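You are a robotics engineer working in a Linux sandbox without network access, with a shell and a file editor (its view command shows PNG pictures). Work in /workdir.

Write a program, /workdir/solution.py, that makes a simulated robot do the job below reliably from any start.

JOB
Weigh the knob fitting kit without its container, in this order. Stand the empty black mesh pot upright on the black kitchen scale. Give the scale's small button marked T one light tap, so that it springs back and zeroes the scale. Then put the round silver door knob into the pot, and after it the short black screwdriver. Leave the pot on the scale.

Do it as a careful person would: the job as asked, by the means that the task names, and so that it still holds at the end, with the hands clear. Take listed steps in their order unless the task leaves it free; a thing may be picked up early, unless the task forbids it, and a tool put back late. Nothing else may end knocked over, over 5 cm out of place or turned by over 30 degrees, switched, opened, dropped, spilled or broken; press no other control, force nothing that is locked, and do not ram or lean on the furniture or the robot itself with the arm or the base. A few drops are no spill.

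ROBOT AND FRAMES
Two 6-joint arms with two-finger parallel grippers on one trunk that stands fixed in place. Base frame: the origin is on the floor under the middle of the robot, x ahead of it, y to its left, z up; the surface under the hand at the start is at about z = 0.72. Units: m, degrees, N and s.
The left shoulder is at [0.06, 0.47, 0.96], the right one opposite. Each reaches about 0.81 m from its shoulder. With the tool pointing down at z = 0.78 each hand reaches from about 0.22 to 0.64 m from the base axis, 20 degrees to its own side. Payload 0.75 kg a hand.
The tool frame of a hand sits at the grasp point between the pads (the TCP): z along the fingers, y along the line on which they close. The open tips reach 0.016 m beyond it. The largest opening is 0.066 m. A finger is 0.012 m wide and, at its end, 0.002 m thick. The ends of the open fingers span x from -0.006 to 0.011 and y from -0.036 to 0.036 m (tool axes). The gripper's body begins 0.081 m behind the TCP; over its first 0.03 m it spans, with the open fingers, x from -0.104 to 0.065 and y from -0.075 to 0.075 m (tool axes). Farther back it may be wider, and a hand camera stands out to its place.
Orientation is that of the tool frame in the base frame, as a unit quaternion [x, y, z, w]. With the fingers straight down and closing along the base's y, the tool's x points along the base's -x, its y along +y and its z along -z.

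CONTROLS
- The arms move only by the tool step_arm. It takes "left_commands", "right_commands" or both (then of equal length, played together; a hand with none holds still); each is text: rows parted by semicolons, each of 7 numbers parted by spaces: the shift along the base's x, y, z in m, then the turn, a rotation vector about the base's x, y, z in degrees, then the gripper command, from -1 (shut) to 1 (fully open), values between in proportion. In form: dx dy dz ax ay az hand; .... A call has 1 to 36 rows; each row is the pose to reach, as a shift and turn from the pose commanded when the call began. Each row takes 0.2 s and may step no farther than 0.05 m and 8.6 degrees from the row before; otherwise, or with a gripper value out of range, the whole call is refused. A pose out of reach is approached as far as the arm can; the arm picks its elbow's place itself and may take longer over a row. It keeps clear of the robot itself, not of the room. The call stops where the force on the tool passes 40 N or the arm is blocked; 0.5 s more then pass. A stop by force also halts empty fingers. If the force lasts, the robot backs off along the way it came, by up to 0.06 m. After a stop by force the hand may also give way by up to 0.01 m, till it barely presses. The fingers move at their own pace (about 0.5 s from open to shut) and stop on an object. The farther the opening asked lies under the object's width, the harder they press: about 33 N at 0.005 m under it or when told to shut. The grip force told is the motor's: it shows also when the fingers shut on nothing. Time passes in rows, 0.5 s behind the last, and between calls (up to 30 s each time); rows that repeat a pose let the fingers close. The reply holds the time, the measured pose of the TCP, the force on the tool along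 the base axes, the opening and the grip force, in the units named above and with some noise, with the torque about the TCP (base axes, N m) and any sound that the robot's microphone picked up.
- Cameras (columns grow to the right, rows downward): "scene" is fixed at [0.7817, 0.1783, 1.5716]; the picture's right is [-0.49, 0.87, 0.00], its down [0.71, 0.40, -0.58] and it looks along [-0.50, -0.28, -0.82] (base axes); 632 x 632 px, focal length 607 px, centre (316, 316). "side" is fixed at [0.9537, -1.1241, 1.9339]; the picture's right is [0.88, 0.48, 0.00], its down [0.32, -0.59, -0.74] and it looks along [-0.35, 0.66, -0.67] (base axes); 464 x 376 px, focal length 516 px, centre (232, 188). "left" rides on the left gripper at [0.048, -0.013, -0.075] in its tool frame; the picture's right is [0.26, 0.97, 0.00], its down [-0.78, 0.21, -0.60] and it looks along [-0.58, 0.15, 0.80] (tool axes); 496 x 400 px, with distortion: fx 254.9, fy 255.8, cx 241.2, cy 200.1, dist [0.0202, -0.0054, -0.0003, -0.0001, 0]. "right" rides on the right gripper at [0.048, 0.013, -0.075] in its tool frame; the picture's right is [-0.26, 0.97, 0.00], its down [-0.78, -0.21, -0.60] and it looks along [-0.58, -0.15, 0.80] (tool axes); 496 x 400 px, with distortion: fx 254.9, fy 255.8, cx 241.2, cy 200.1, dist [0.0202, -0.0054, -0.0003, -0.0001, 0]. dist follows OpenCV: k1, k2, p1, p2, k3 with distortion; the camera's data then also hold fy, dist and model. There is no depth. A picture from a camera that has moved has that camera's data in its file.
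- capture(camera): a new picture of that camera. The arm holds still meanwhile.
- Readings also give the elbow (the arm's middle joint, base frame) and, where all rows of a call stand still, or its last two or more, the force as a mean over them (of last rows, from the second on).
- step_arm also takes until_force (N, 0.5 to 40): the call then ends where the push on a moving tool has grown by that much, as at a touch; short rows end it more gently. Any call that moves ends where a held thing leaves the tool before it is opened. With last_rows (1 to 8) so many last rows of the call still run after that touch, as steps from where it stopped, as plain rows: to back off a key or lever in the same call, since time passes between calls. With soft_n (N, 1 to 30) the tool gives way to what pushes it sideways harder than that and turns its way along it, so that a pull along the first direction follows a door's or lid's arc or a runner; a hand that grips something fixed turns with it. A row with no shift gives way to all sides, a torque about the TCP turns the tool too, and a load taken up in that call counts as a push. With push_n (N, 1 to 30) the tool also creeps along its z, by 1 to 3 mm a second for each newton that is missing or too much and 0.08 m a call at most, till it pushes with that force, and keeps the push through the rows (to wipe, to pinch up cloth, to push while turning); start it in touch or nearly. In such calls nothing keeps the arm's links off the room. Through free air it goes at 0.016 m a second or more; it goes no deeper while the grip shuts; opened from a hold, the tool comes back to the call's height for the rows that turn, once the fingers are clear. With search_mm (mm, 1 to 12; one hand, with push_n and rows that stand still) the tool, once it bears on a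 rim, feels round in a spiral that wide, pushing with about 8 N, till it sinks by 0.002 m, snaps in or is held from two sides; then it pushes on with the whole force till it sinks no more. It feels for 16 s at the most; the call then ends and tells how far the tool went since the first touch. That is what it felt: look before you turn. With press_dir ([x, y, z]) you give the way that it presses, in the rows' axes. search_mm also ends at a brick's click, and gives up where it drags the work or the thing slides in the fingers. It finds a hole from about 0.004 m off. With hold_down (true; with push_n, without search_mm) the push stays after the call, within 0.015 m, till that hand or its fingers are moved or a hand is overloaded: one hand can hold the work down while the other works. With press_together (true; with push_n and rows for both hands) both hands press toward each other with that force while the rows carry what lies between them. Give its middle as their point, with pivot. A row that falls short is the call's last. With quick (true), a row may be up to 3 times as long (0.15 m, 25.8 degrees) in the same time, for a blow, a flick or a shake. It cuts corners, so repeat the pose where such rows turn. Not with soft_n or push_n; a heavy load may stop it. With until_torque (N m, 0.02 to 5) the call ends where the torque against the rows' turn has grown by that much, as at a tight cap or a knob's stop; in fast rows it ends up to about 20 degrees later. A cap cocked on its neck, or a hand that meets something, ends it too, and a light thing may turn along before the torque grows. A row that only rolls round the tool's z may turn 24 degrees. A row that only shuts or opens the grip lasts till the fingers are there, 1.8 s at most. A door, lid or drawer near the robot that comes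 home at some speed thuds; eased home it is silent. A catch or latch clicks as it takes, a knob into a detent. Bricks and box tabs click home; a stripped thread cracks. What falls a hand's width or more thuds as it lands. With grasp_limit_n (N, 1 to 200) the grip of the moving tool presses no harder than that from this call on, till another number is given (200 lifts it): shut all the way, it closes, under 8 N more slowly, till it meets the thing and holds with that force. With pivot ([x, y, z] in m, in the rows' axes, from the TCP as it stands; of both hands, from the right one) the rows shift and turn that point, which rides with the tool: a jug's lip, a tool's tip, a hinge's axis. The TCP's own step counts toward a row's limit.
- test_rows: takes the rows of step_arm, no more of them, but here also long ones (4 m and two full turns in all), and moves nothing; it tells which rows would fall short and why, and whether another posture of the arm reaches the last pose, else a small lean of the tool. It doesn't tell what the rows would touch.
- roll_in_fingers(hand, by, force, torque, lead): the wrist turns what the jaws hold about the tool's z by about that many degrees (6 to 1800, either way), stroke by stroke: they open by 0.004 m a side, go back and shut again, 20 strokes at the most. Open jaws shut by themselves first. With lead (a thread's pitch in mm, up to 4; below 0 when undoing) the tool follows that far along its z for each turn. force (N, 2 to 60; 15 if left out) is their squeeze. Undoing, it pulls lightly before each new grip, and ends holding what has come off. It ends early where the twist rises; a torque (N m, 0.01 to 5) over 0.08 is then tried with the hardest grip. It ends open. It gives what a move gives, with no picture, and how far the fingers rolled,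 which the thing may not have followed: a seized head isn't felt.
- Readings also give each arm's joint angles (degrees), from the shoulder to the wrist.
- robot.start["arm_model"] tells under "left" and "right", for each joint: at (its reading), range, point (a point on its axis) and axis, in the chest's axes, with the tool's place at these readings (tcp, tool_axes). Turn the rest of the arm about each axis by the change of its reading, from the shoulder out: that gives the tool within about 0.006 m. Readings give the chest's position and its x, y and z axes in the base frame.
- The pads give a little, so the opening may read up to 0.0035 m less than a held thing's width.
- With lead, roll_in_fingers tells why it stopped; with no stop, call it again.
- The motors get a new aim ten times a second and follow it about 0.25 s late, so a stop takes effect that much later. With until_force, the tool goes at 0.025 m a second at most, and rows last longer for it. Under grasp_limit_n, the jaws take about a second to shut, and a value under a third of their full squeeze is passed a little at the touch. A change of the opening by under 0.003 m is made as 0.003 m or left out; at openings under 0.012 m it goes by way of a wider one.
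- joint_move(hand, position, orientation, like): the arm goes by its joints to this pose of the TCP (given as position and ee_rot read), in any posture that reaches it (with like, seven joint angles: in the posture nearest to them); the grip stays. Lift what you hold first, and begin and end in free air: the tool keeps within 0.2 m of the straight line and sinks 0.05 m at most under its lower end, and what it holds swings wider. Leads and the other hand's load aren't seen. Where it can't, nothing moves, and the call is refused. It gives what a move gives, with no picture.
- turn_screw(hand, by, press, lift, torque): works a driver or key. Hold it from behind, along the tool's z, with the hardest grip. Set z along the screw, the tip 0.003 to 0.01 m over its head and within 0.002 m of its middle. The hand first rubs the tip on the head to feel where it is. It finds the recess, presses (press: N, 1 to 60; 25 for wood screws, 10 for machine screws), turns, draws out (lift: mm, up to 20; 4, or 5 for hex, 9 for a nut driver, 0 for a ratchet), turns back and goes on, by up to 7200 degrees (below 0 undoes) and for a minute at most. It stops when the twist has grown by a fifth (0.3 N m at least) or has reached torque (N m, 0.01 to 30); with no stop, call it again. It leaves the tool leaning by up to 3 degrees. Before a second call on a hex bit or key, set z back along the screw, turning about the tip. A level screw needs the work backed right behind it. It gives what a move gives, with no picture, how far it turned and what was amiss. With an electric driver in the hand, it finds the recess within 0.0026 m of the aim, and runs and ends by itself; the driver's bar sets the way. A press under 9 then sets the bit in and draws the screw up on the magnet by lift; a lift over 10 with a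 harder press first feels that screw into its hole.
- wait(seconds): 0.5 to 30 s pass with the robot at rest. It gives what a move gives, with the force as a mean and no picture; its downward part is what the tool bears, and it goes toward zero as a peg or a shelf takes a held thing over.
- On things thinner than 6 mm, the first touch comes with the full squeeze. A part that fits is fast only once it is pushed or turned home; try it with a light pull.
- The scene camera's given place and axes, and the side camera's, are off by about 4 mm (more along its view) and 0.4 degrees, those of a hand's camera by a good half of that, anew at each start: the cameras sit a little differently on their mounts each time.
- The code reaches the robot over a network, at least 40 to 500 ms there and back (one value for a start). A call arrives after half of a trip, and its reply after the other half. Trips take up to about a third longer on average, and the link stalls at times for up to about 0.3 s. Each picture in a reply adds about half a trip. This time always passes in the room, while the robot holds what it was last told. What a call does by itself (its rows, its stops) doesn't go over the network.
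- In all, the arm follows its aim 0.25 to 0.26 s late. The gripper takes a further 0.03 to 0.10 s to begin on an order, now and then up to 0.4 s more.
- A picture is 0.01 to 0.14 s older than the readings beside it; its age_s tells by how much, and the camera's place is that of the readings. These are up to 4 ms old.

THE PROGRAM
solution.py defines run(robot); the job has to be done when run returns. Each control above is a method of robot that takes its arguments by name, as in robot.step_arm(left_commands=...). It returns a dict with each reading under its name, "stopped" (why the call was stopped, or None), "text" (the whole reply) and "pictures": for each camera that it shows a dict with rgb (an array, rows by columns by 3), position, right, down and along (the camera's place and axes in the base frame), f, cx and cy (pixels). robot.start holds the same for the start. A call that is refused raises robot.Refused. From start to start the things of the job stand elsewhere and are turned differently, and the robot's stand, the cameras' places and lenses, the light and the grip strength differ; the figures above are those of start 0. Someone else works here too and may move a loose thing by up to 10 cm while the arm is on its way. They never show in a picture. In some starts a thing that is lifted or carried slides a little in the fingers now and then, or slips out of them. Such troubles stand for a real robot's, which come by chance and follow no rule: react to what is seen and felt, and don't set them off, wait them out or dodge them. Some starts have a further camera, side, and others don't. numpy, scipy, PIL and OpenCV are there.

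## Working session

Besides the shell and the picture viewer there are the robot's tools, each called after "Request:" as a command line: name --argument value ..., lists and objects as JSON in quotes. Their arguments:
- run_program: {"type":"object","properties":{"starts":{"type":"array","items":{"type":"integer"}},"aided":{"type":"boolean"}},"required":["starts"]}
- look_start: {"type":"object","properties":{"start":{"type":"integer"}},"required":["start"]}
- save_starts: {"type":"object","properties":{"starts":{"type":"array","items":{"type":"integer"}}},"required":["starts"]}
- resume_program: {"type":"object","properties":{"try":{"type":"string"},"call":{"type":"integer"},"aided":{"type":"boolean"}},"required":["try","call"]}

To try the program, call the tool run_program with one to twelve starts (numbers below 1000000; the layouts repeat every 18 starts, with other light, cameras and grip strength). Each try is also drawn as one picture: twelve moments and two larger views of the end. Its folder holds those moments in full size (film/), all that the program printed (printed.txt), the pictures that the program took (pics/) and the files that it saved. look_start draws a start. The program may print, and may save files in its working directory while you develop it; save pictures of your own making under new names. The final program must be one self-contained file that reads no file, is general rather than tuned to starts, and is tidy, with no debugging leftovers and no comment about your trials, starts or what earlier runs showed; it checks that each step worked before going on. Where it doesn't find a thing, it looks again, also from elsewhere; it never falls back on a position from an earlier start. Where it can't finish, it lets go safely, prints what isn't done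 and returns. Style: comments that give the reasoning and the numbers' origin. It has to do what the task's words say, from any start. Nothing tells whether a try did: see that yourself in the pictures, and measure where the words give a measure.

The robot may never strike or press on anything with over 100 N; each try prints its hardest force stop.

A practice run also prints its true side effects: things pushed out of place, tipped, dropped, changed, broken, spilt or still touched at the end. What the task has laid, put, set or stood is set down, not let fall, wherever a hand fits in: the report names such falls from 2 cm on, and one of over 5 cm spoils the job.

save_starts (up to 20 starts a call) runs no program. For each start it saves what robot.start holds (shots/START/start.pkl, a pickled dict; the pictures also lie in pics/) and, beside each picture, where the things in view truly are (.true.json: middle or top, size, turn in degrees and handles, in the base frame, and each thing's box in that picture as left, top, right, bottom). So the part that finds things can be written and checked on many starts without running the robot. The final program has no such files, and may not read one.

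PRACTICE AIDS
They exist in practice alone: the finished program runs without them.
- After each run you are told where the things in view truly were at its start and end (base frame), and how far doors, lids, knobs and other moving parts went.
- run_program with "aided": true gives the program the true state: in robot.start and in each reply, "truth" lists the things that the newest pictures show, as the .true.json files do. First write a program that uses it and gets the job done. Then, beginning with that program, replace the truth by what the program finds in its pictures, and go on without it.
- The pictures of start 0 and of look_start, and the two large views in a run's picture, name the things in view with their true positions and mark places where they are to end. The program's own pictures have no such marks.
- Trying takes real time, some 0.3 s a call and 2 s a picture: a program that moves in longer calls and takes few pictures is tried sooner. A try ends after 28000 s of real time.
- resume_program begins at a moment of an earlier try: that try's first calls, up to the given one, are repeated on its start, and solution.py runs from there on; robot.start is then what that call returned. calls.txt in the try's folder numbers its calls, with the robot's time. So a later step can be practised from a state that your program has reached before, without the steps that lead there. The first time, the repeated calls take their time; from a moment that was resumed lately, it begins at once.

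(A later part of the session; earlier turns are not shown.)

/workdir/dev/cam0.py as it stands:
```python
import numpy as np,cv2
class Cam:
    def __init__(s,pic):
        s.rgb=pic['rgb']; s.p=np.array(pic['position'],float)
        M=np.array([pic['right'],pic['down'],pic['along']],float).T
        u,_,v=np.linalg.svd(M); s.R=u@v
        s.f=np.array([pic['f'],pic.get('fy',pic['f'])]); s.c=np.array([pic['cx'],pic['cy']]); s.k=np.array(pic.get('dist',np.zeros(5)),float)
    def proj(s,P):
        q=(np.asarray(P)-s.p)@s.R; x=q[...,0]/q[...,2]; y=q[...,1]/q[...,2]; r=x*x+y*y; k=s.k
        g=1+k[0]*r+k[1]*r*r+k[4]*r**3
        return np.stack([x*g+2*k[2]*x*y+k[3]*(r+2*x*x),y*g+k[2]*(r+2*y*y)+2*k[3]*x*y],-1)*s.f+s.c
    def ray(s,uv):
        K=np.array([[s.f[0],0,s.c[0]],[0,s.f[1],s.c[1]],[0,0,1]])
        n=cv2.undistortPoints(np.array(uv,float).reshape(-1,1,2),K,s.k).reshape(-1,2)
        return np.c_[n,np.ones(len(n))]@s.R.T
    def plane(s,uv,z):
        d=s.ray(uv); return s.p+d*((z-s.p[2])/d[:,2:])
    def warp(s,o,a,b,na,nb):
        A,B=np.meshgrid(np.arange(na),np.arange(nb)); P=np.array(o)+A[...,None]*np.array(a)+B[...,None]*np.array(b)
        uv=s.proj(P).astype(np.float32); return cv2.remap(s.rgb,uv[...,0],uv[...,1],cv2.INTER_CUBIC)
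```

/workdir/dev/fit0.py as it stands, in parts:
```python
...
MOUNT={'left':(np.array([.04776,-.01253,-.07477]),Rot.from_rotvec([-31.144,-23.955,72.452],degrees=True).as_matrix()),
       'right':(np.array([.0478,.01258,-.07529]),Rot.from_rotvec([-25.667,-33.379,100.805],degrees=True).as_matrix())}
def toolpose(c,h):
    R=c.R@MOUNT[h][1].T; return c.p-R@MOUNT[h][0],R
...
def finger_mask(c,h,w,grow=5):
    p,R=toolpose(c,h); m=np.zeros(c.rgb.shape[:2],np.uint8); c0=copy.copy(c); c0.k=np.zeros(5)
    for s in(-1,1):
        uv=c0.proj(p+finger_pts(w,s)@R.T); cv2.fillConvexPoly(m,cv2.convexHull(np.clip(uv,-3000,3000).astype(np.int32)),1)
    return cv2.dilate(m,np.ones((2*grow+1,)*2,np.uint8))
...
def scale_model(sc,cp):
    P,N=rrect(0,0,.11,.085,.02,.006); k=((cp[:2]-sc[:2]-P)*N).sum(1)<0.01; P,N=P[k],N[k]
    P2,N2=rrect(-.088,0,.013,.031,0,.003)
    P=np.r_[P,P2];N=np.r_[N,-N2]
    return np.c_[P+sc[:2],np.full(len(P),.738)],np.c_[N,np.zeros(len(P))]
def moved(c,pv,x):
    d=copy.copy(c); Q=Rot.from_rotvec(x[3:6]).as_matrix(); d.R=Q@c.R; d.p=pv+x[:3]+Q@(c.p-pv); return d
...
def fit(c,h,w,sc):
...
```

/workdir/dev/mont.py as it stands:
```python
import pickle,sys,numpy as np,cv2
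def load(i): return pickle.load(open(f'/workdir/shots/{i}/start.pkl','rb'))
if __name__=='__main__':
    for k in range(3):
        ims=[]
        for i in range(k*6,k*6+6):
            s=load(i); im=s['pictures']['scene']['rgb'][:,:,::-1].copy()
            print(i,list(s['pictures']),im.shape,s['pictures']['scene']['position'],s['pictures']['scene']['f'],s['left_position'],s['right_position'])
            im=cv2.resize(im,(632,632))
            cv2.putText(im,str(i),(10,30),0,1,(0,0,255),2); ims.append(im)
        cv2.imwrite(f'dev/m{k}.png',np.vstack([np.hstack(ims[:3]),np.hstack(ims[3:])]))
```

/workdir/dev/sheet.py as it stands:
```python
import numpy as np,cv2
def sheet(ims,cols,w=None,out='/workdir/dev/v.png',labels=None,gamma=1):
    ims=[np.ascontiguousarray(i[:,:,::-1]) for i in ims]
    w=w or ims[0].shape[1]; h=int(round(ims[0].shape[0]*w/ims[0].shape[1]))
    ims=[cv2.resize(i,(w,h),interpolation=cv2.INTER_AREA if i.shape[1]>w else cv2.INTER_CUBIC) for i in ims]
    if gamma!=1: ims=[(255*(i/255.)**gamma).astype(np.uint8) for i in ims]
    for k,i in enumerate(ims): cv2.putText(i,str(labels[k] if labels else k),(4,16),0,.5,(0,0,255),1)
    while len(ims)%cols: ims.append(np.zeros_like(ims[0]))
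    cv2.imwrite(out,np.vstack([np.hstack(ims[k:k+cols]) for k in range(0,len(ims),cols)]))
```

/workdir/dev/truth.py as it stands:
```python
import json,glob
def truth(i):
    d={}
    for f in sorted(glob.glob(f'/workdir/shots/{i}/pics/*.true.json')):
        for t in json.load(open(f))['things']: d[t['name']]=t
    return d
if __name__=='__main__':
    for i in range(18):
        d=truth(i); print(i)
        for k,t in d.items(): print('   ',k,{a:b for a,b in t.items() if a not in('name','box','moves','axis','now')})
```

```bash
cd /workdir; cat > dev/a2.py <<'E'
import sys,pickle; sys.path.insert(0,'/workdir/dev')
from fit0 import *; from sheet import sheet
np.set_printoptions(precision=1,suppress=True,linewidth=170)
for run in sys.argv[1:]:
    st,L=pickle.load(open(f'/workdir/runs/{run}/log.pkl','rb')); sc=np.array([t for t in st['truth'] if t['name']=='kitchen scale'][0]['centre']); ims=[]
    for k,((rep,cp,cR),h,r) in enumerate(L):
        c=Cam(r['pictures'][h]); x,sd,n,med,im=fit(c,h,.066,sc); ims.append(im)
        q=np.array(rep[h+'_joint angles']); az=np.radians(q[0])*(1 if h=='right' else -1); A=Rot.from_euler('z',az).as_matrix()
        print(k,h[0],'dp',A.T@x[:3]*1e3,'dR',np.degrees(A.T@x[3:]),'sd %.1f %.1f'%(sd[:3].max()*1e3,np.degrees(sd[3:].max())),n,'q',q[[0,1,3,4,5,6]].round().astype(int),'e',(A.T@(np.array(rep[h+'_position'])-cp)*1e3).round().astype(int))
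    sheet(ims[::3],5,330)
E
python3 dev/a2.py 003_start7 003_start12
```

```text
0 r dp [-9.3  3.8  3.7] dR [ 2.9  0.2 -2.9] sd 1.7 0.4 170 q [55 22 70  0 87  0] e [-3 -1  2]
1 r dp [-10.1   0.4   1.6] dR [ 3.5 -0.2 -3.5] sd 1.5 0.4 163 q [55 24 79  1 77  0] e [ 0 -1  6]
2 r dp [-7.8  0.2  1.4] dR [ 3.2  0.  -4. ] sd 0.8 0.3 141 q [55 27 85  1 67  0] e [-2  0  6]
3 r dp [-8.4  1.5  2.3] dR [ 3.2  0.1 -3.6] sd 1.2 0.4 149 q [55 26 80  1 76  0] e [ -5   0 -18]
4 r dp [-8.1  3.2  2.6] dR [ 2.8  0.3 -3.8] sd 1.2 0.4 127 q [55 22 85  1 75  0] e [ -1  -2 -11]
5 r dp [-9.5  1.2  1.7] dR [ 3.3 -0.1 -3.5] sd 1.4 0.4 159 q [55 24 80  1 76  0] e [-4  0  0]
6 r dp [-8.3  1.8  3.1] dR [ 3.1  0.2 -3.4] sd 1.4 0.4 150 q [55 27 74  1 84  0] e [-4  0  0]
7 r dp [-9.2  0.2  1.4] dR [ 3.5 -0.1 -3.8] sd 1.2 0.4 160 q [56 23 84  1 70  0] e [ -1   0 -12]
8 r dp [-9.8  0.7  1.5] dR [ 3.5 -0.2 -3.6] sd 1.3 0.4 161 q [55 24 80  1 76  0] e [-4  0  1]
9 r dp [-6.8  1.5  1.9] dR [ 2.9  0.6 -4.2] sd 0.7 0.3 136 q [56 16 99  1 52 -1] e [ -3   1 -10]
10 r dp [-7.2 -0.6  4.9] dR [ 3.4  0.9 -3.8] sd 0.7 0.2 122 q [ 53  16  99   8  53 -27] e [-5  1 -7]
11 r dp [-7.6  0.8  0.6] dR [ 2.8  0.3 -4.3] sd 0.6 0.2 139 q [58 16 99 -7 52 26] e [-5 -1 -9]
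12 r dp [-1.2 -0.5  3.5] dR [ 2.6  1.7 -3.8] sd 1.1 0.3 106 q [56 28 81 -1 71 91] e [-3  1  1]
13 r dp [-12.5  -3.6  -1. ] dR [ 4.3 -0.6 -3.7] sd 1.0 0.4 101 q [ 55  29  79   1  73 -90] e [-4  0  0]
14 r dp [-7.6  0.3  0.1] dR [ 3.  -0.  -4.5] sd 0.8 0.4 120 q [55 22 98  1 52 -1] e [ -4  -1 -11]
15 l dp [-7.9  2.8  0.1] dR [1.1 1.3 0.3] sd 1.2 0.2 172 q [ 60  54  13   1 113   0] e [-1  2  0]
16 l dp [-3.6  3.2  0.3] dR [ 1.3  1.4 -0.2] sd 1.1 0.3 154 q [61 47 43  1 92  0] e [ -3   1 -18]
17 l dp [-5.8  5.6 -3.3] dR [ 0.6  0.2 -0.3] sd 0.7 0.3 130 q [61 47 52  1 82 -1] e [-4  1 -9]
18 l dp [-5.2  4.5 -0.8] dR [ 0.9  0.9 -0.2] sd 1.5 0.5 148 q [61 47 44  1 92 -1] e [ -6   1 -20]
19 l dp [-3.9  3.4  0.3] dR [ 1.2  1.4 -0.2] sd 1.4 0.4 138 q [61 41 54  1 88 -1] e [ -4   2 -16]
20 l dp [-3.7  2.7  0.4] dR [ 1.4  1.4 -0.1] sd 0.8 0.2 160 q [61 44 44  1 92 -1] e [-4  1  2]
21 l dp [-6.7  4.3 -0.2] dR [0.9 0.8 0. ] sd 1.9 0.5 154 q [ 61  52  29   1 104  -1] e [-3  1  2]
22 l dp [-3.4  3.5 -0.3] dR [ 1.3  1.3 -0.2] sd 0.6 0.2 152 q [61 42 53  1 83  0] e [ -2   1 -18]
23 l dp [-3.3  3.3  0.6] dR [ 1.3  1.5 -0.1] sd 0.8 0.2 160 q [61 45 43  1 92  0] e [-2  1  2]
24 l dp [-2.4  2.7 -1.1] dR [ 1.3  1.5 -0.4] sd 0.5 0.1 144 q [61 32 74  1 61 -1] e [ -4   1 -15]
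25 l dp [-2.5  2.2  0.6] dR [ 1.6  1.7 -0.3] sd 0.6 0.2 133 q [63 32 74 -6 62 24] e [ -5   1 -15]
26 l dp [-4.   3.1 -0.8] dR [ 0.9  1.3 -0.8] sd 0.7 0.2 118 q [ 59  32  73   8  63 -25] e [-4 -1 -8]
27 l dp [-6.2  5.6  1. ] dR [ 1.1  1.1 -0.3] sd 0.9 0.3 102 q [62 48 45 -1 87 90] e [-2 -2  1]
28 l dp [-7.8  5.4 -1.6] dR [-0.1  0.4  0.1] sd 1.5 0.5 111 q [ 61  51  40   1  92 -90] e [-3  0  1]
29 l dp [-4.9  6.4 -5.6] dR [ 0.  -0.2 -0.5] sd 0.6 0.2 121 q [61 38 72  1 63 -1] e [ -4   1 -16]
0 r dp [-4.2  4.1  6.7] dR [ 0.7 -1.9 -3.5] sd 1.4 0.3 176 q [51 29 60  1 91  0] e [-3 -1 -1]
1 r dp [-4.4  2.5  4.7] dR [ 1.3 -2.3 -3.7] sd 1.4 0.4 168 q [51 30 69  1 80  0] e [-1 -1  2]
2 r dp [-2.3  3.   3.9] dR [ 1.2 -2.1 -3.8] sd 0.8 0.3 138 q [51 33 76  1 70  0] e [-3  0  1]
3 r dp [-3.5  2.5  4.5] dR [ 1.  -2.1 -3.7] sd 1.1 0.3 156 q [51 32 70  1 80  0] e [ -5   1 -21]
4 r dp [-2.6  4.7  4.7] dR [ 0.5 -1.9 -3.7] sd 1.1 0.3 128 q [51 28 76  1 78  0] e [ -2  -1 -15]
5 r dp [-4.   2.3  4.4] dR [ 1.2 -2.3 -3.7] sd 1.4 0.4 166 q [51 30 70  1 80  0] e [-3  1  0]
6 r dp [-3.6  3.1  4.7] dR [ 0.7 -2.  -3.6] sd 1.4 0.4 157 q [51 34 62  1 89  0] e [-3  1  1]
7 r dp [-2.9  3.3  5.5] dR [ 1.1 -1.9 -3.7] sd 1.3 0.4 141 q [51 29 75  1 74  0] e [ -2   1 -14]
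8 r dp [-3.9  2.6  4.7] dR [ 1.1 -2.2 -3.7] sd 1.3 0.4 166 q [51 30 69  1 81  0] e [-3  0  0]
9 r dp [-2.2  4.6  6. ] dR [ 1.3 -1.7 -3.6] sd 0.6 0.2 141 q [51 22 91  1 54 -1] e [ -2  -1 -14]
10 r dp [-2.5  2.1  6.9] dR [ 1.6 -1.2 -3.7] sd 0.8 0.2 123 q [ 49  22  91   8  56 -27] e [ -5   1 -11]
11 r dp [-3.3  5.4  5.3] dR [ 1.3 -2.1 -3.6] sd 0.7 0.2 144 q [53 21 91 -6 55 24] e [ -5  -1 -11]
12 r dp [1.4 5.9 6.6] dR [ 0.5 -0.6 -3.7] sd 1.2 0.4 123 q [52 34 71 -1 76 90] e [-4  0  1]
13 r dp [2.  8.2 3.6] dR [-0.4 -0.6 -3.5] sd 1.7 0.6 76 q [ 52  35  69  -1  78 174] e [-3 -1  0]
14 r dp [2.3 9.1 3. ] dR [-0.6 -0.4 -3.5] sd 1.8 0.6 75 q [ 51  35  69  -1  78 174] e [17 -4 20]
15 l dp [-3.1  0.4  2.8] dR [-1.1 -0.7 -1.6] sd 1.5 0.3 136 q [ 55  51  18   1 110   2] e [-28  16   7]
16 l dp [-1.2 -3.1  1.4] dR [-0.6 -0.5 -1.3] sd 1.4 0.4 142 q [55 48 34  1 99  2] e [-27  14  19]
17 l dp [-1.1 -3.   1.5] dR [-0.6 -0.5 -1.4] sd 1.4 0.4 142 q [55 48 35  1 99  2] e [-27  14  79]
18 l dp [-1.8 -0.8  4.1] dR [-0.8 -0.3 -1.6] sd 1.7 0.4 135 q [ 55  52  17   1 111   2] e [-28  14  67]
19 l dp [-0.2 -0.8  7.6] dR [-1.   0.4 -1.5] sd 1.7 0.4 98 q [ 55  42  40   1 100   2] e [-27  14  47]
20 l dp [-3.2 -0.1  2.7] dR [-1.  -0.7 -1.5] sd 1.6 0.3 134 q [ 55  48  24   1 108   2] e [-31  14  67]
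21 l dp [-0.4 -1.1  5.2] dR [-0.8  0.  -1.7] sd 1.8 0.4 133 q [ 55  53  16   1 113   2] e [-31  14  67]
22 l dp [-1.  -0.7  6. ] dR [-0.8 -0.1 -1.4] sd 1.2 0.2 114 q [55 37 49  1 87  2] e [-28  14  46]
23 l dp [-0.8 -0.9  6.3] dR [-0.8  0.  -1.5] sd 1.2 0.2 124 q [55 41 38  1 97  2] e [-31  14  68]
24 l dp [-0.9 -1.1  6.7] dR [-0.5 -0.1 -1.2] sd 1.1 0.3 113 q [55 26 72  2 64  1] e [-29  13  49]
25 l dp [-0.4 -0.9  3.3] dR [-0.1 -0.1 -1.1] sd 1.1 0.2 95 q [58 26 72 -7 65 26] e [-32  13  52]
26 l dp [-2.3 -3.2  2.3] dR [-0.3 -1.  -1.2] sd 0.9 0.2 123 q [ 52  26  71  10  67 -24] e [-31  16  61]
27 l dp [-1.5 -0.1  2.5] dR [-0.3 -0.2 -1.3] sd 1.5 0.3 98 q [57 35 55 -5 81 57] e [-39  14  74]
28 l dp [-1.9 -2.1  2.6] dR [-0.7 -0.7 -1.4] sd 1.2 0.3 122 q [ 53  37  52   8  84 -18] e [-38  16  74]
29 l dp [-1.8  0.6  1.8] dR [-0.  0. -1.] sd 0.8 0.2 82 q [ 59  28  76 -10  62  82] e [-39  13  56]
```

View /workdir/dev/v.png

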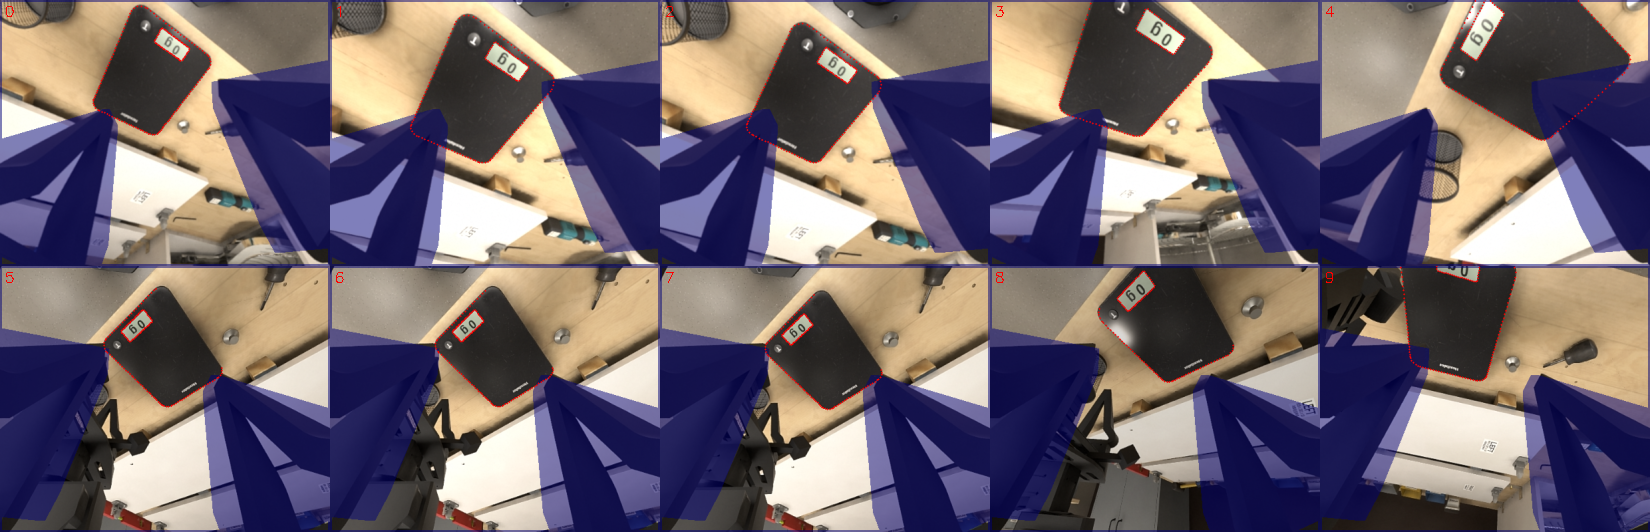

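```bash
cd /workdir; python3 - <<'E'
import pickle
st,L=pickle.load(open('/workdir/runs/003_start12/log.pkl','rb'))
for k in (13,14,15,16):
    rep=L[k][0][0]; print(k,rep['stopped'],[l for l in rep['text'].split('\n') if not l.startswith(('left_','right_','chest'))], rep['right_position'],rep['right_joint angles'])
print(st['arm_model']['right'])
E
```

```text
13 None ['time_s: 36.0', 'right hand out of reach, approached as far as the arm can: row 13 (row 13: joint 6 at its end (1 is at the shoulder); short by 0.002 m and 5.0 degrees)', "right joints allow a turn about the tool's z of: [0.0, -350.0]"] [0.378, -0.075, 0.9001] [51.5, 35.1, 0.0, 68.8, -0.7, 77.7, 174.0]
14 None ['time_s: 37.3', 'right hand out of reach, approached as far as the arm can: row 1 (row 1: joint 6 at its end (1 is at the shoulder); short by 0.002 m and 7.0 degrees)', "right joints allow a turn about the tool's z of: [0.0, -350.0]"] [0.3793, -0.076, 0.9001] [51.2, 35.1, 0.0, 68.7, -0.6, 77.7, 174.0]
15 None ['time_s: 42.8', 'left hand out of reach, approached as far as the arm can: row 16 (row 16: the arm is stretched; short by 0.029 m and 4.0 degrees)', "left joints allow a turn about the tool's z of: [0.0, -30.0]"] [0.3794, -0.0964, 0.8913] [49.3, 33.9, 0.0, 72.6, 0.5, 77.2, 174.1]
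16 None ['time_s: 44.3', 'left hand out of reach, approached as far as the arm can: row 2 (row 2: the arm would meet the other arm; short by 0.012 m and 0.0 degrees)', "left joints allow a turn about the tool's z of: [0.0, -30.0]"] [0.3787, -0.0961, 0.8914] [49.3, 33.9, 0.0, 72.6, 0.6, 77.2, 174.1]
{'at': [49.97, 5.96, 0.0, 83.6, 0.07, 90.99, 49.81], 'range': [[-175.0, 175.0], [-104.0, 70.0], [0.0, 0.0], [2.0, 178.0], [-175.0, 175.0], [-105.0, 126.0], [-175.0, 175.0]], 'point': [[0.06, -0.47, -0.048], [0.06, -0.47, 0.0], [0.06, -0.47, 0.0], [0.1181, -0.4008, 0.2922], [0.2468, -0.2477, 0.2937], [0.3111, -0.1711, 0.2945], [0.3103, -0.1718, 0.1898]], 'axis': [[0.0, 0.0, 1.0], [-0.7657, 0.6432, 0.0], [0.0, 0.0, 0.0], [-0.7657, 0.6432, 0.0], [0.6431, 0.7657, 0.0077], [-0.7657, 0.6432, 0.0012], [-0.0071, -0.0066, -1.0]], 'slides': [False, False, False, False, False, False, False], 'tcp': [0.3097, -0.1724, 0.0948], 'tool_axes': [[-1.0, -0.002, 0.0063], [-0.0021, 1.0, -0.0065], [-0.0063, -0.0066, -1.0]]}
```

```bash
cd /workdir; cat > dev/kin0.py <<'E'
import numpy as np
from scipy.spatial.transform import Rotation as Rot
SH={'left':np.array([.06,.47,.96]),'right':np.array([.06,-.47,.96])}
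SG={'left':-1,'right':1}
UP,FORE,HAND,CRANK=.3059,.3,.1998,np.radians(11.31)
def rz(a): c,s=np.cos(a),np.sin(a); return np.array([[c,-s,0],[s,c,0],[0,0,1]])
def ry(a): c,s=np.cos(a),np.sin(a); return np.array([[c,0,s],[0,1,0],[-s,0,c]])
def fk(h,q):
    A=rz(q[0]); F=A@ry(q[1]+q[2]); R=F@rz(q[3])@ry(q[4])@rz(q[5])
    return SH[h]+UP*(A@ry(q[1]+CRANK))[:,2]+FORE*F[:,2]+HAND*R[:,2],R
def ik(h,p,R):
    w=p-HAND*R[:,2]-SH[h]; d=min(np.linalg.norm(w),UP+FORE-1e-6); az=np.arctan2(w[1],w[0])
    bend=np.arccos((d*d-UP**2-FORE**2)/(2*UP*FORE))
    up=np.arctan2(np.hypot(w[0],w[1]),w[2])-np.arctan2(FORE*np.sin(bend),UP+FORE*np.cos(bend))
    M=(rz(az)@ry(up+bend)).T@R
    return np.array([az,up-CRANK,bend+CRANK,np.arctan2(M[1,2],M[0,2]),np.arccos(M[2,2]),np.arctan2(M[2,1],-M[2,0])])
E
cat > dev/a3.py <<'E'
import sys,pickle; sys.path.insert(0,'/workdir/dev')
from fit0 import *; from kin0 import *
np.set_printoptions(precision=1,suppress=True,linewidth=170)
for run in sys.argv[1:]:
  st,L=pickle.load(open(f'/workdir/runs/{run}/log.pkl','rb')); sc=np.array([t for t in st['truth'] if t['name']=='kitchen scale'][0]['centre'])
  for H in('right','left'):
    D=[]
    for k,((rep,cp,cR),h,r) in enumerate(L):
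        if h!=H: continue
        c=Cam(r['pictures'][h]); x,sd,n,med,im=fit(c,h,.066,sc); p,R=toolpose(c,h); q=ik(h,p,R); c2=moved(c,p,x)
        P,N=scale_model(sc,c.p); uv=c2.proj(P); m=finger_mask(c,h,.066); ok=(uv>0).all(1)&(uv<[495,399]).all(1); ok[ok]&=m[uv[ok,1].astype(int),uv[ok,0].astype(int)]==0
        D.append((c,q,P[ok],uv[ok],p,R))
        if run.endswith('7'): print(k,'lag',np.degrees(q-ik(h,cp,cR)),'q',np.degrees(q),rep[h+'_joint angles'][:2])
    def res(x,split=False):
        out=[]
        for c,q,P,uv,p,R in D:
            p2,R2=fk(H,q+x[:6]); d=copy.copy(c); d.R=R2@Rot.from_rotvec(x[9:12]).as_matrix()@R.T@c.R; d.p=p2+R2@(R.T@(c.p-p)+x[6:9])+x[12:15]; out.append((d.proj(P)-uv).ravel()/np.sqrt(len(P))*3)
        return out if split else np.concatenate(out+[x[:6]/.05,x[6:9]/.002,x[9:12]/.004,x[12:15]/.003])
    r=least_squares(res,np.zeros(15),x_scale=.01); x=r.x
    print(run,H,'dq',np.degrees(x[:6]),'mount',x[6:9]*1e3,np.degrees(x[9:12]),'base',x[12:]*1e3,'\n  px',np.array([np.linalg.norm(o)/3 for o in res(x,True)]))
E
python3 dev/a3.py 003_start7 003_start12
```

```text
0 lag [-0.4 -0.5  0.5  0.6  0.1  0.2] q [55.3 22.1 70.5  0.6 87.4  0.2] [55.4, 22.2]
1 lag [-0.4 -0.6 -0.2  0.7  0.4 -0.3] q [55.4 23.8 78.7  0.7 77.2 -0.3] [55.4, 23.8]
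2 lag [-0.4 -1.   0.5  0.8  0.1 -0.5] q [55.4 27.1 85.3  0.8 67.2 -0.5] [55.4, 27.1]
3 lag [-0.4  1.5  1.1  0.8 -0.4 -0.5] q [55.3 25.9 80.   0.8 76.4 -0.5] [55.4, 25.9]
4 lag [-0.6  1.5 -0.1  0.8  0.3 -0.5] q [55.4 22.1 84.8  0.8 74.8 -0.5] [55.4, 22.1]
5 lag [-0.4 -0.7  1.1  0.8 -0.4 -0.5] q [55.4 23.7 80.   0.8 76.4 -0.5] [55.4, 23.8]
6 lag [-0.4 -0.7  1.1  0.9 -0.3 -0.5] q [55.4 27.3 74.3  0.9 83.5 -0.5] [55.4, 27.3]
7 lag [-0.3  1.7 -0.3  0.8  0.6 -0.4] q [55.4 22.7 83.9  0.8 70.2 -0.4] [55.5, 22.8]
8 lag [-0.4 -0.9  1.2  0.8 -0.6 -0.4] q [55.4 23.5 80.1  0.8 76.2 -0.4] [55.4, 23.5]
9 lag [-0.4  1.2  0.   1.3  0.5 -1.3] q [55.5 16.  99.2  1.3 51.5 -1.3] [55.5, 16.0]
10 lag [-0.4  0.5  0.7  1.4  0.3 -0.9] q [ 53.   15.9  98.9   8.6  53.  -27. ] [53.1, 15.9]
11 lag [-0.3  0.5  0.9  0.4 -0.4 -0.5] q [58.  15.9 99.2 -6.7 52.3 25.6] [58.0, 16.0]
12 lag [ 0.6 -0.6  0.9 -1.3 -0.1  0.7] q [56.2 27.9 80.9 -1.3 71.4 90.7] [56.3, 28.0]
13 lag [-0.4  0.3 -0.6  1.2  1.9 -0.2] q [ 55.2  28.9  79.4   1.2  73.4 -90.2] [55.3, 28.9]
14 lag [-0.5  1.2  0.3  1.1 -0.  -0.9] q [55.3 21.9 98.1  1.1 51.6 -0.9] [55.4, 21.9]
003_start7 right dq [-1.5 -1.   0.6  3.2  0.9  1.4] mount [0.8 2.3 1. ] [-0.  -0.2 -0. ] base [-1.6 -1.4 -2.7] 
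  px [0.4 0.3 0.5 0.1 0.2 0.2 0.2 0.3 0.3 0.4 0.5 0.3 0.7 0.7 0.6]
15 lag [ 0.6  2.9 -5.8 -1.2  3.5 -0.1] q [-60.6  55.3  11.5  -1.2 113.8  -0.1] [60.5, 54.4]
16 lag [ 0.5  1.7  0.5 -1.2  0.2  0.3] q [-60.6  47.1  42.8  -1.2  92.4   0.3] [60.6, 47.2]
17 lag [ 0.5  0.6  0.7 -1.2  0.2  0.7] q [-60.6  47.1  52.6  -1.2  81.8   0.7] [60.6, 47.1]
18 lag [ 0.5  1.1  1.9 -1.2 -0.4  0.7] q [-60.7  46.5  44.2  -1.2  91.9   0.7] [60.6, 46.6]
19 lag [ 0.6  1.6  0.4 -1.2  0.3  0.6] q [-60.7  40.7  54.   -1.2  87.5   0.6] [60.7, 40.8]
20 lag [ 0.5 -1.2  1.7 -1.3 -0.3  0.7] q [-60.7  44.3  44.   -1.3  92.    0.7] [60.6, 44.3]
21 lag [ 0.5 -1.2  1.9 -1.3 -0.7  0.6] q [-60.6  52.4  28.9  -1.3 103.7   0.6] [60.6, 52.3]
22 lag [ 0.4  1.7  0.2 -1.1  0.2  0.5] q [-60.7  41.6  52.7  -1.1  82.8   0.5] [60.7, 41.7]
23 lag [ 0.5 -0.4  0.4 -1.1  0.2  0.4] q [-60.7  45.   42.7  -1.1  92.5   0.4] [60.6, 45.0]
24 lag [ 0.5  1.6  0.  -1.4  0.6  1.1] q [-60.7  32.   74.2  -1.4  61.    1.1] [60.7, 32.0]
25 lag [ 0.4  0.8  1.2 -0.9 -0.5  0.8] q [-62.9  31.9  74.2   5.4  61.6 -23.5] [62.9, 32.0]
26 lag [ 0.4  0.7  0.2 -1.7  0.8  1.1] q [-58.8  31.8  73.2  -8.   62.9  25.4] [58.8, 31.8]
27 lag [-0.5 -0.8  1.2  0.8 -0.5  0.1] q [-61.5  48.2  44.5   0.8  87.2 -89.9] [61.5, 48.2]
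28 lag [ 0.4  1.8 -3.5 -1.1  3.9  0.2] q [-60.7  50.8  39.8  -1.1  91.6  90.2] [60.7, 50.9]
29 lag [ 0.5  1.6  0.2 -1.3  0.2  1.3] q [-60.7  37.6  71.7  -1.3  62.6   1.3] [60.7, 37.7]
003_start7 left dq [-0.1  0.1 -1.1  1.1  2.3  0.1] mount [-1.   0.9 -2. ] [ 0.2 -0.1 -0. ] base [ 0.   1.3 -7.3] 
  px [1.1 0.4 1.  0.2 0.4 0.5 0.3 0.5 0.4 0.3 0.8 0.5 0.7 0.7 1.8]
003_start12 right dq [ 0.1 -0.7  0.2  0.6 -1.1  3.7] mount [ 0.9 -0.2 -1.1] [ 0.1 -0.2  0. ] base [-4.6 -2.9 -1.5] 
  px [0.5 0.4 0.6 0.4 0.3 0.4 0.3 0.4 0.3 0.5 0.3 0.6 0.7 0.5 0.6]
003_start12 left dq [ 0.2 -0.6  0.  -0.7  0.5  1.5] mount [-2.  -0.8  1.9] [-0.1 -0.2  0. ] base [-1.8  0.8 -1.1] 
  px [0.2 0.4 0.3 0.1 0.6 0.3 0.2 0.4 0.3 0.6 0.4 0.3 0.3 0.3 0.3]
```

```bash
cd /workdir
python3 - <<'E'
import sys,pickle; sys.path.insert(0,'/workdir/dev')
from fit0 import *; from sheet import sheet; from mont import load
st,L=pickle.load(open('/workdir/runs/002_start1/log.pkl','rb'))
def crop(k,x,y,s=110):
    im=L[k][2]['pictures'][L[k][1]]['rgb'][y:y+s,x:x+s]; return cv2.resize(im,(440,440),interpolation=cv2.INTER_CUBIC)
ims=[crop(16,185,65),crop(19,130,50,190),crop(22,160,15,190),crop(16,90,90),crop(16,280,140),crop(27,180,100)]
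# mean edge picture over starts
for h in('left','right'):
    a=np.mean([load(i)['pictures'][h]['rgb'].astype(float) for i in range(18)],0).astype(np.uint8)
    ims.append(cv2.resize(a[90:320,130:360],(440,440),interpolation=cv2.INTER_CUBIC))
sheet(ims,4,gamma=.7)
E
```

```text
(no output)
```

View /workdir/dev/v.png

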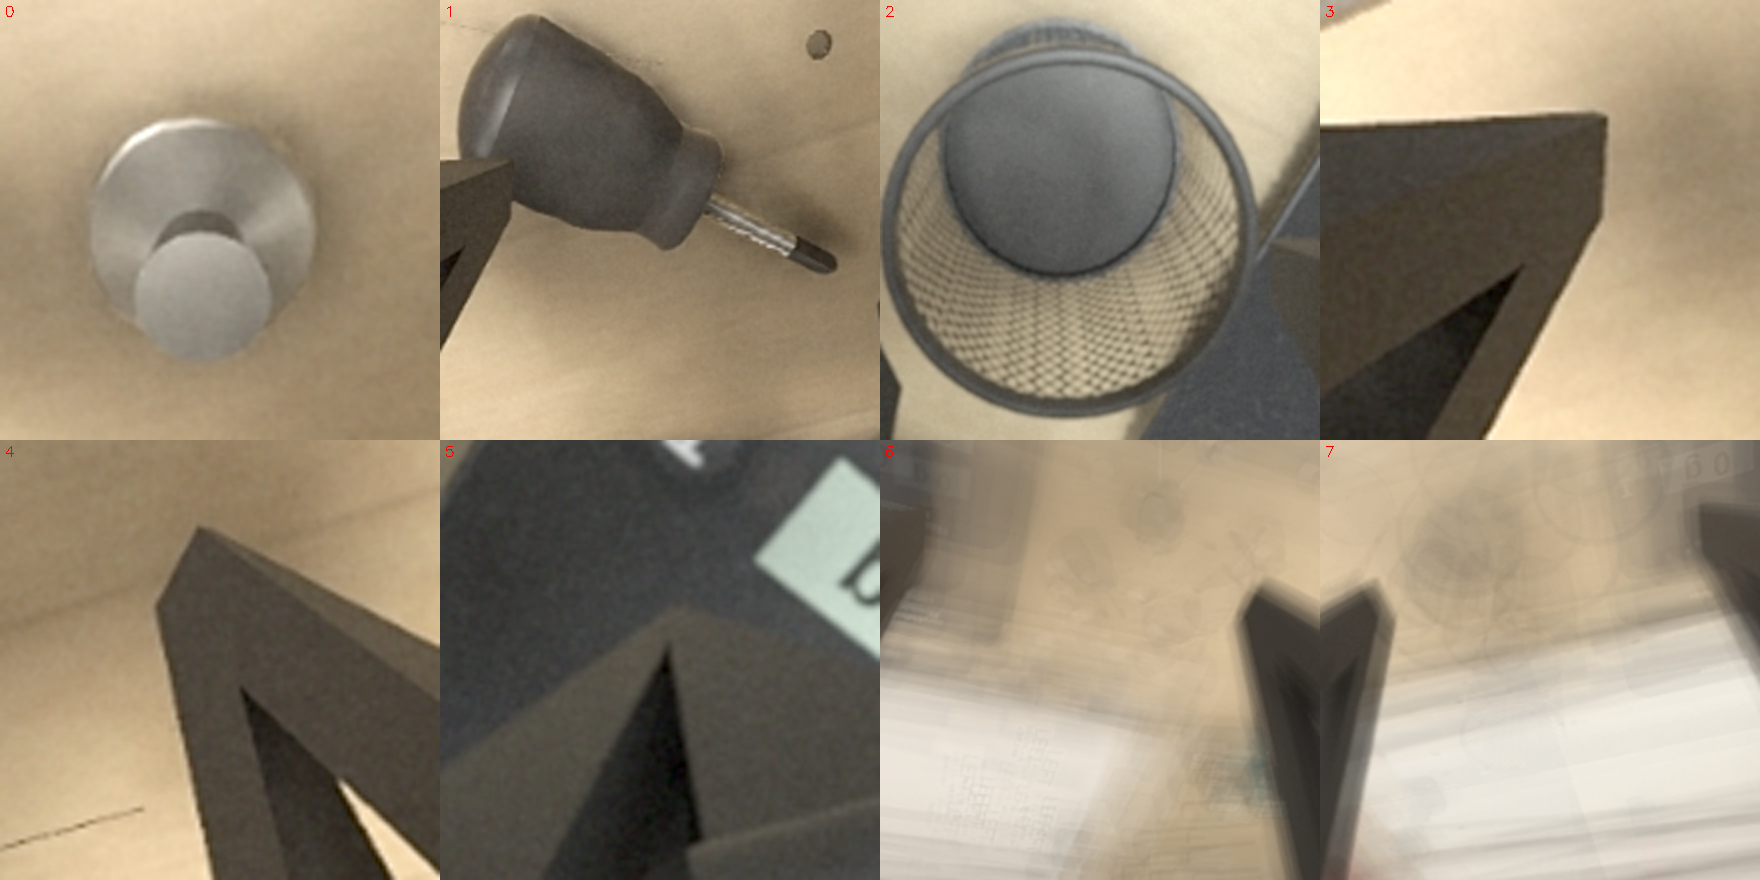

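```bash
cd /workdir; cat > dev/a4.py <<'E'
import sys,pickle; sys.path.insert(0,'/workdir/dev')
from fit0 import *; from sheet import sheet; from mont import load
np.set_printoptions(precision=2,suppress=True,linewidth=170)
S=lambda im,uv,cv=0:map_coordinates(im,[uv[...,1],uv[...,0]],order=1,cval=cv)
D=[]
for i in range(18):
    s=load(i)
    for h in('left','right'):
        c=Cam(s['pictures'][h]); c.p,c.R=MOUNT[h][0].copy(),MOUNT[h][1]
        D.append((c,cv2.GaussianBlur(np.sqrt(c.rgb.astype(np.float32).mean(2)),(0,0),.7),h))
# m: x0,x1,yin,thick,zt, in dx,dy, out dx,dy
def model(m,t):
    P=[];T=[];N=[]
    for sd in(-1,1):
        a=np.array([m[0],sd*(.033+m[2]),m[4]]); b=np.array([m[1],sd*(.033+m[2]),m[4]]); b2=b+[0,sd*m[3],0]
        di=np.array([m[5],sd*m[6],-1]); do=np.array([m[7],sd*m[8],-1])
        for s in np.linspace(.002,.04,14): P.append(a+s*di);T.append(di);N.append([-1,-sd,0])
        for s in np.linspace(.002,.03,14): P.append(b2+s*do);T.append(do);N.append([1,sd*.2,.5])
        for s in np.linspace(.15,.85,8): P.append(a+s*(b-a));T.append(b-a);N.append([0,-sd,0])
    return np.array(P)-t,np.array(T),np.array(N,float)
def nrm(c,P,T,N):
    uv=c.proj(P); t=c.proj(P+1e-4*T)-uv; n=np.c_[t[:,1],-t[:,0]]; n/=np.linalg.norm(n,axis=1)[:,None]
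    n*=np.sign(((c.proj(P+1e-4*N)-uv)*n).sum(1))[:,None]; return uv,n
m=np.array([-.005,.005,0,.001,.015,-.41,.05,.41,.47]); ts=np.zeros((36,3))
for reach in(16,12,8,5,3,3):
    O=[]
    for (c,g,h),tt in zip(D,ts):
        uv,n=nrm(c,*model(m,tt)); t=np.arange(-reach,reach+.1,.25); q=uv[:,None]+t[None,:,None]*n[:,None]
        d=S(g,q+.75*n[:,None])-S(g,q-.75*n[:,None]); j=d.argmax(1); ok=(d.max(1)>1.2)&(j>0)&(j<len(t)-1); O.append((uv+t[j][:,None]*n,n,ok))
    def res(x): return np.concatenate([((c.proj(model(x[:9],tt)[0])-E)*n).sum(1)[ok] for (c,g,h),(E,n,ok),tt in zip(D,O,x[9:].reshape(-1,3))]+[x[9:]/.004])
    from scipy.sparse import lil_matrix
    ns=[o[2].sum() for o in O]; Sp=lil_matrix((sum(ns)+108,117)); Sp[:sum(ns),:9]=1; k=0
    for i,n_ in enumerate(ns): Sp[k:k+n_,9+3*i:12+3*i]=1; k+=n_
    for i in range(108): Sp[k+i,9+i]=1
    r=least_squares(res,np.r_[m,ts.ravel()],loss='soft_l1',f_scale=reach/6,x_scale='jac',jac_sparsity=Sp,max_nfev=30); m=r.x[:9]; ts=r.x[9:].reshape(-1,3)
    print(m[:5]*1e3,m[5:],np.median(abs(r.fun)),ts.std(0)*1e3,ts.mean(0)*1e3)
print(ts[14:16]*1e3,ts[24:26]*1e3,ns)
ims=[]
for k in(2,3,14,15):
    c=D[k][0]; im=cv2.resize(c.rgb[90:300,90:400],None,fx=2,fy=2)
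    for u in c.proj(model(m,ts[k])[0]): cv2.circle(im,tuple(((u-[90,90])*2+.5).round().astype(int).tolist()),1,(255,0,0),-1)
    ims.append(im)
sheet(ims[:2],2)
E
python3 dev/a4.py
```

```text
[-4.7   5.64  2.27 11.17 21.73] [-0.43  0.14  0.14  0.78] 0.48530963662360704 [2.57 2.08 3.22] [ 0.06 -0.05 -0.19]
[ 0.87 12.04 -1.6  -8.16 12.03] [-0.42  0.13  0.06  1.1 ] 0.27817541051233696 [1.87 1.31 2.39] [ 0.03 -0.11 -0.05]
[ 3.89 10.76 -3.53  9.77  6.31] [-0.39  0.12  0.27  0.13] 0.21433123653666553 [1.73 1.75 2.09] [ 0.01 -0.17 -0.05]
[ 1.87 10.16 -2.06  5.36 10.13] [-0.38  0.11  0.22  0.36] 0.1622100239268146 [1.82 1.53 2.21] [ 0.08 -0.19 -0.1 ]
[ 1.76 10.62 -1.92  2.98 10.43] [-0.37  0.11  0.2   0.45] 0.14895144330232174 [1.83 1.54 2.28] [ 0.15 -0.2  -0.17]
[ 1.74 10.63 -1.91  2.9  10.43] [-0.37  0.11  0.2   0.45] 0.16114691463192807 [1.83 1.54 2.27] [ 0.15 -0.19 -0.16]
[[-1.54  0.84  2.03]
 [-0.76  1.29  0.89]] [[-2.53  0.31  1.97]
 [-0.31 -1.96 -0.46]] [np.int64(56), np.int64(53), np.int64(46), np.int64(52), np.int64(51), np.int64(70), np.int64(46), np.int64(57), np.int64(40), np.int64(44), np.int64(48), np.int64(61), np.int64(55), np.int64(55), np.int64(55), np.int64(50), np.int64(45), np.int64(62), np.int64(42), np.int64(49), np.int64(46), np.int64(71), np.int64(49), np.int64(60), np.int64(46), np.int64(49), np.int64(56), np.int64(55), np.int64(45), np.int64(50), np.int64(50), np.int64(51), np.int64(40), np.int64(72), np.int64(64), np.int64(56)]
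```

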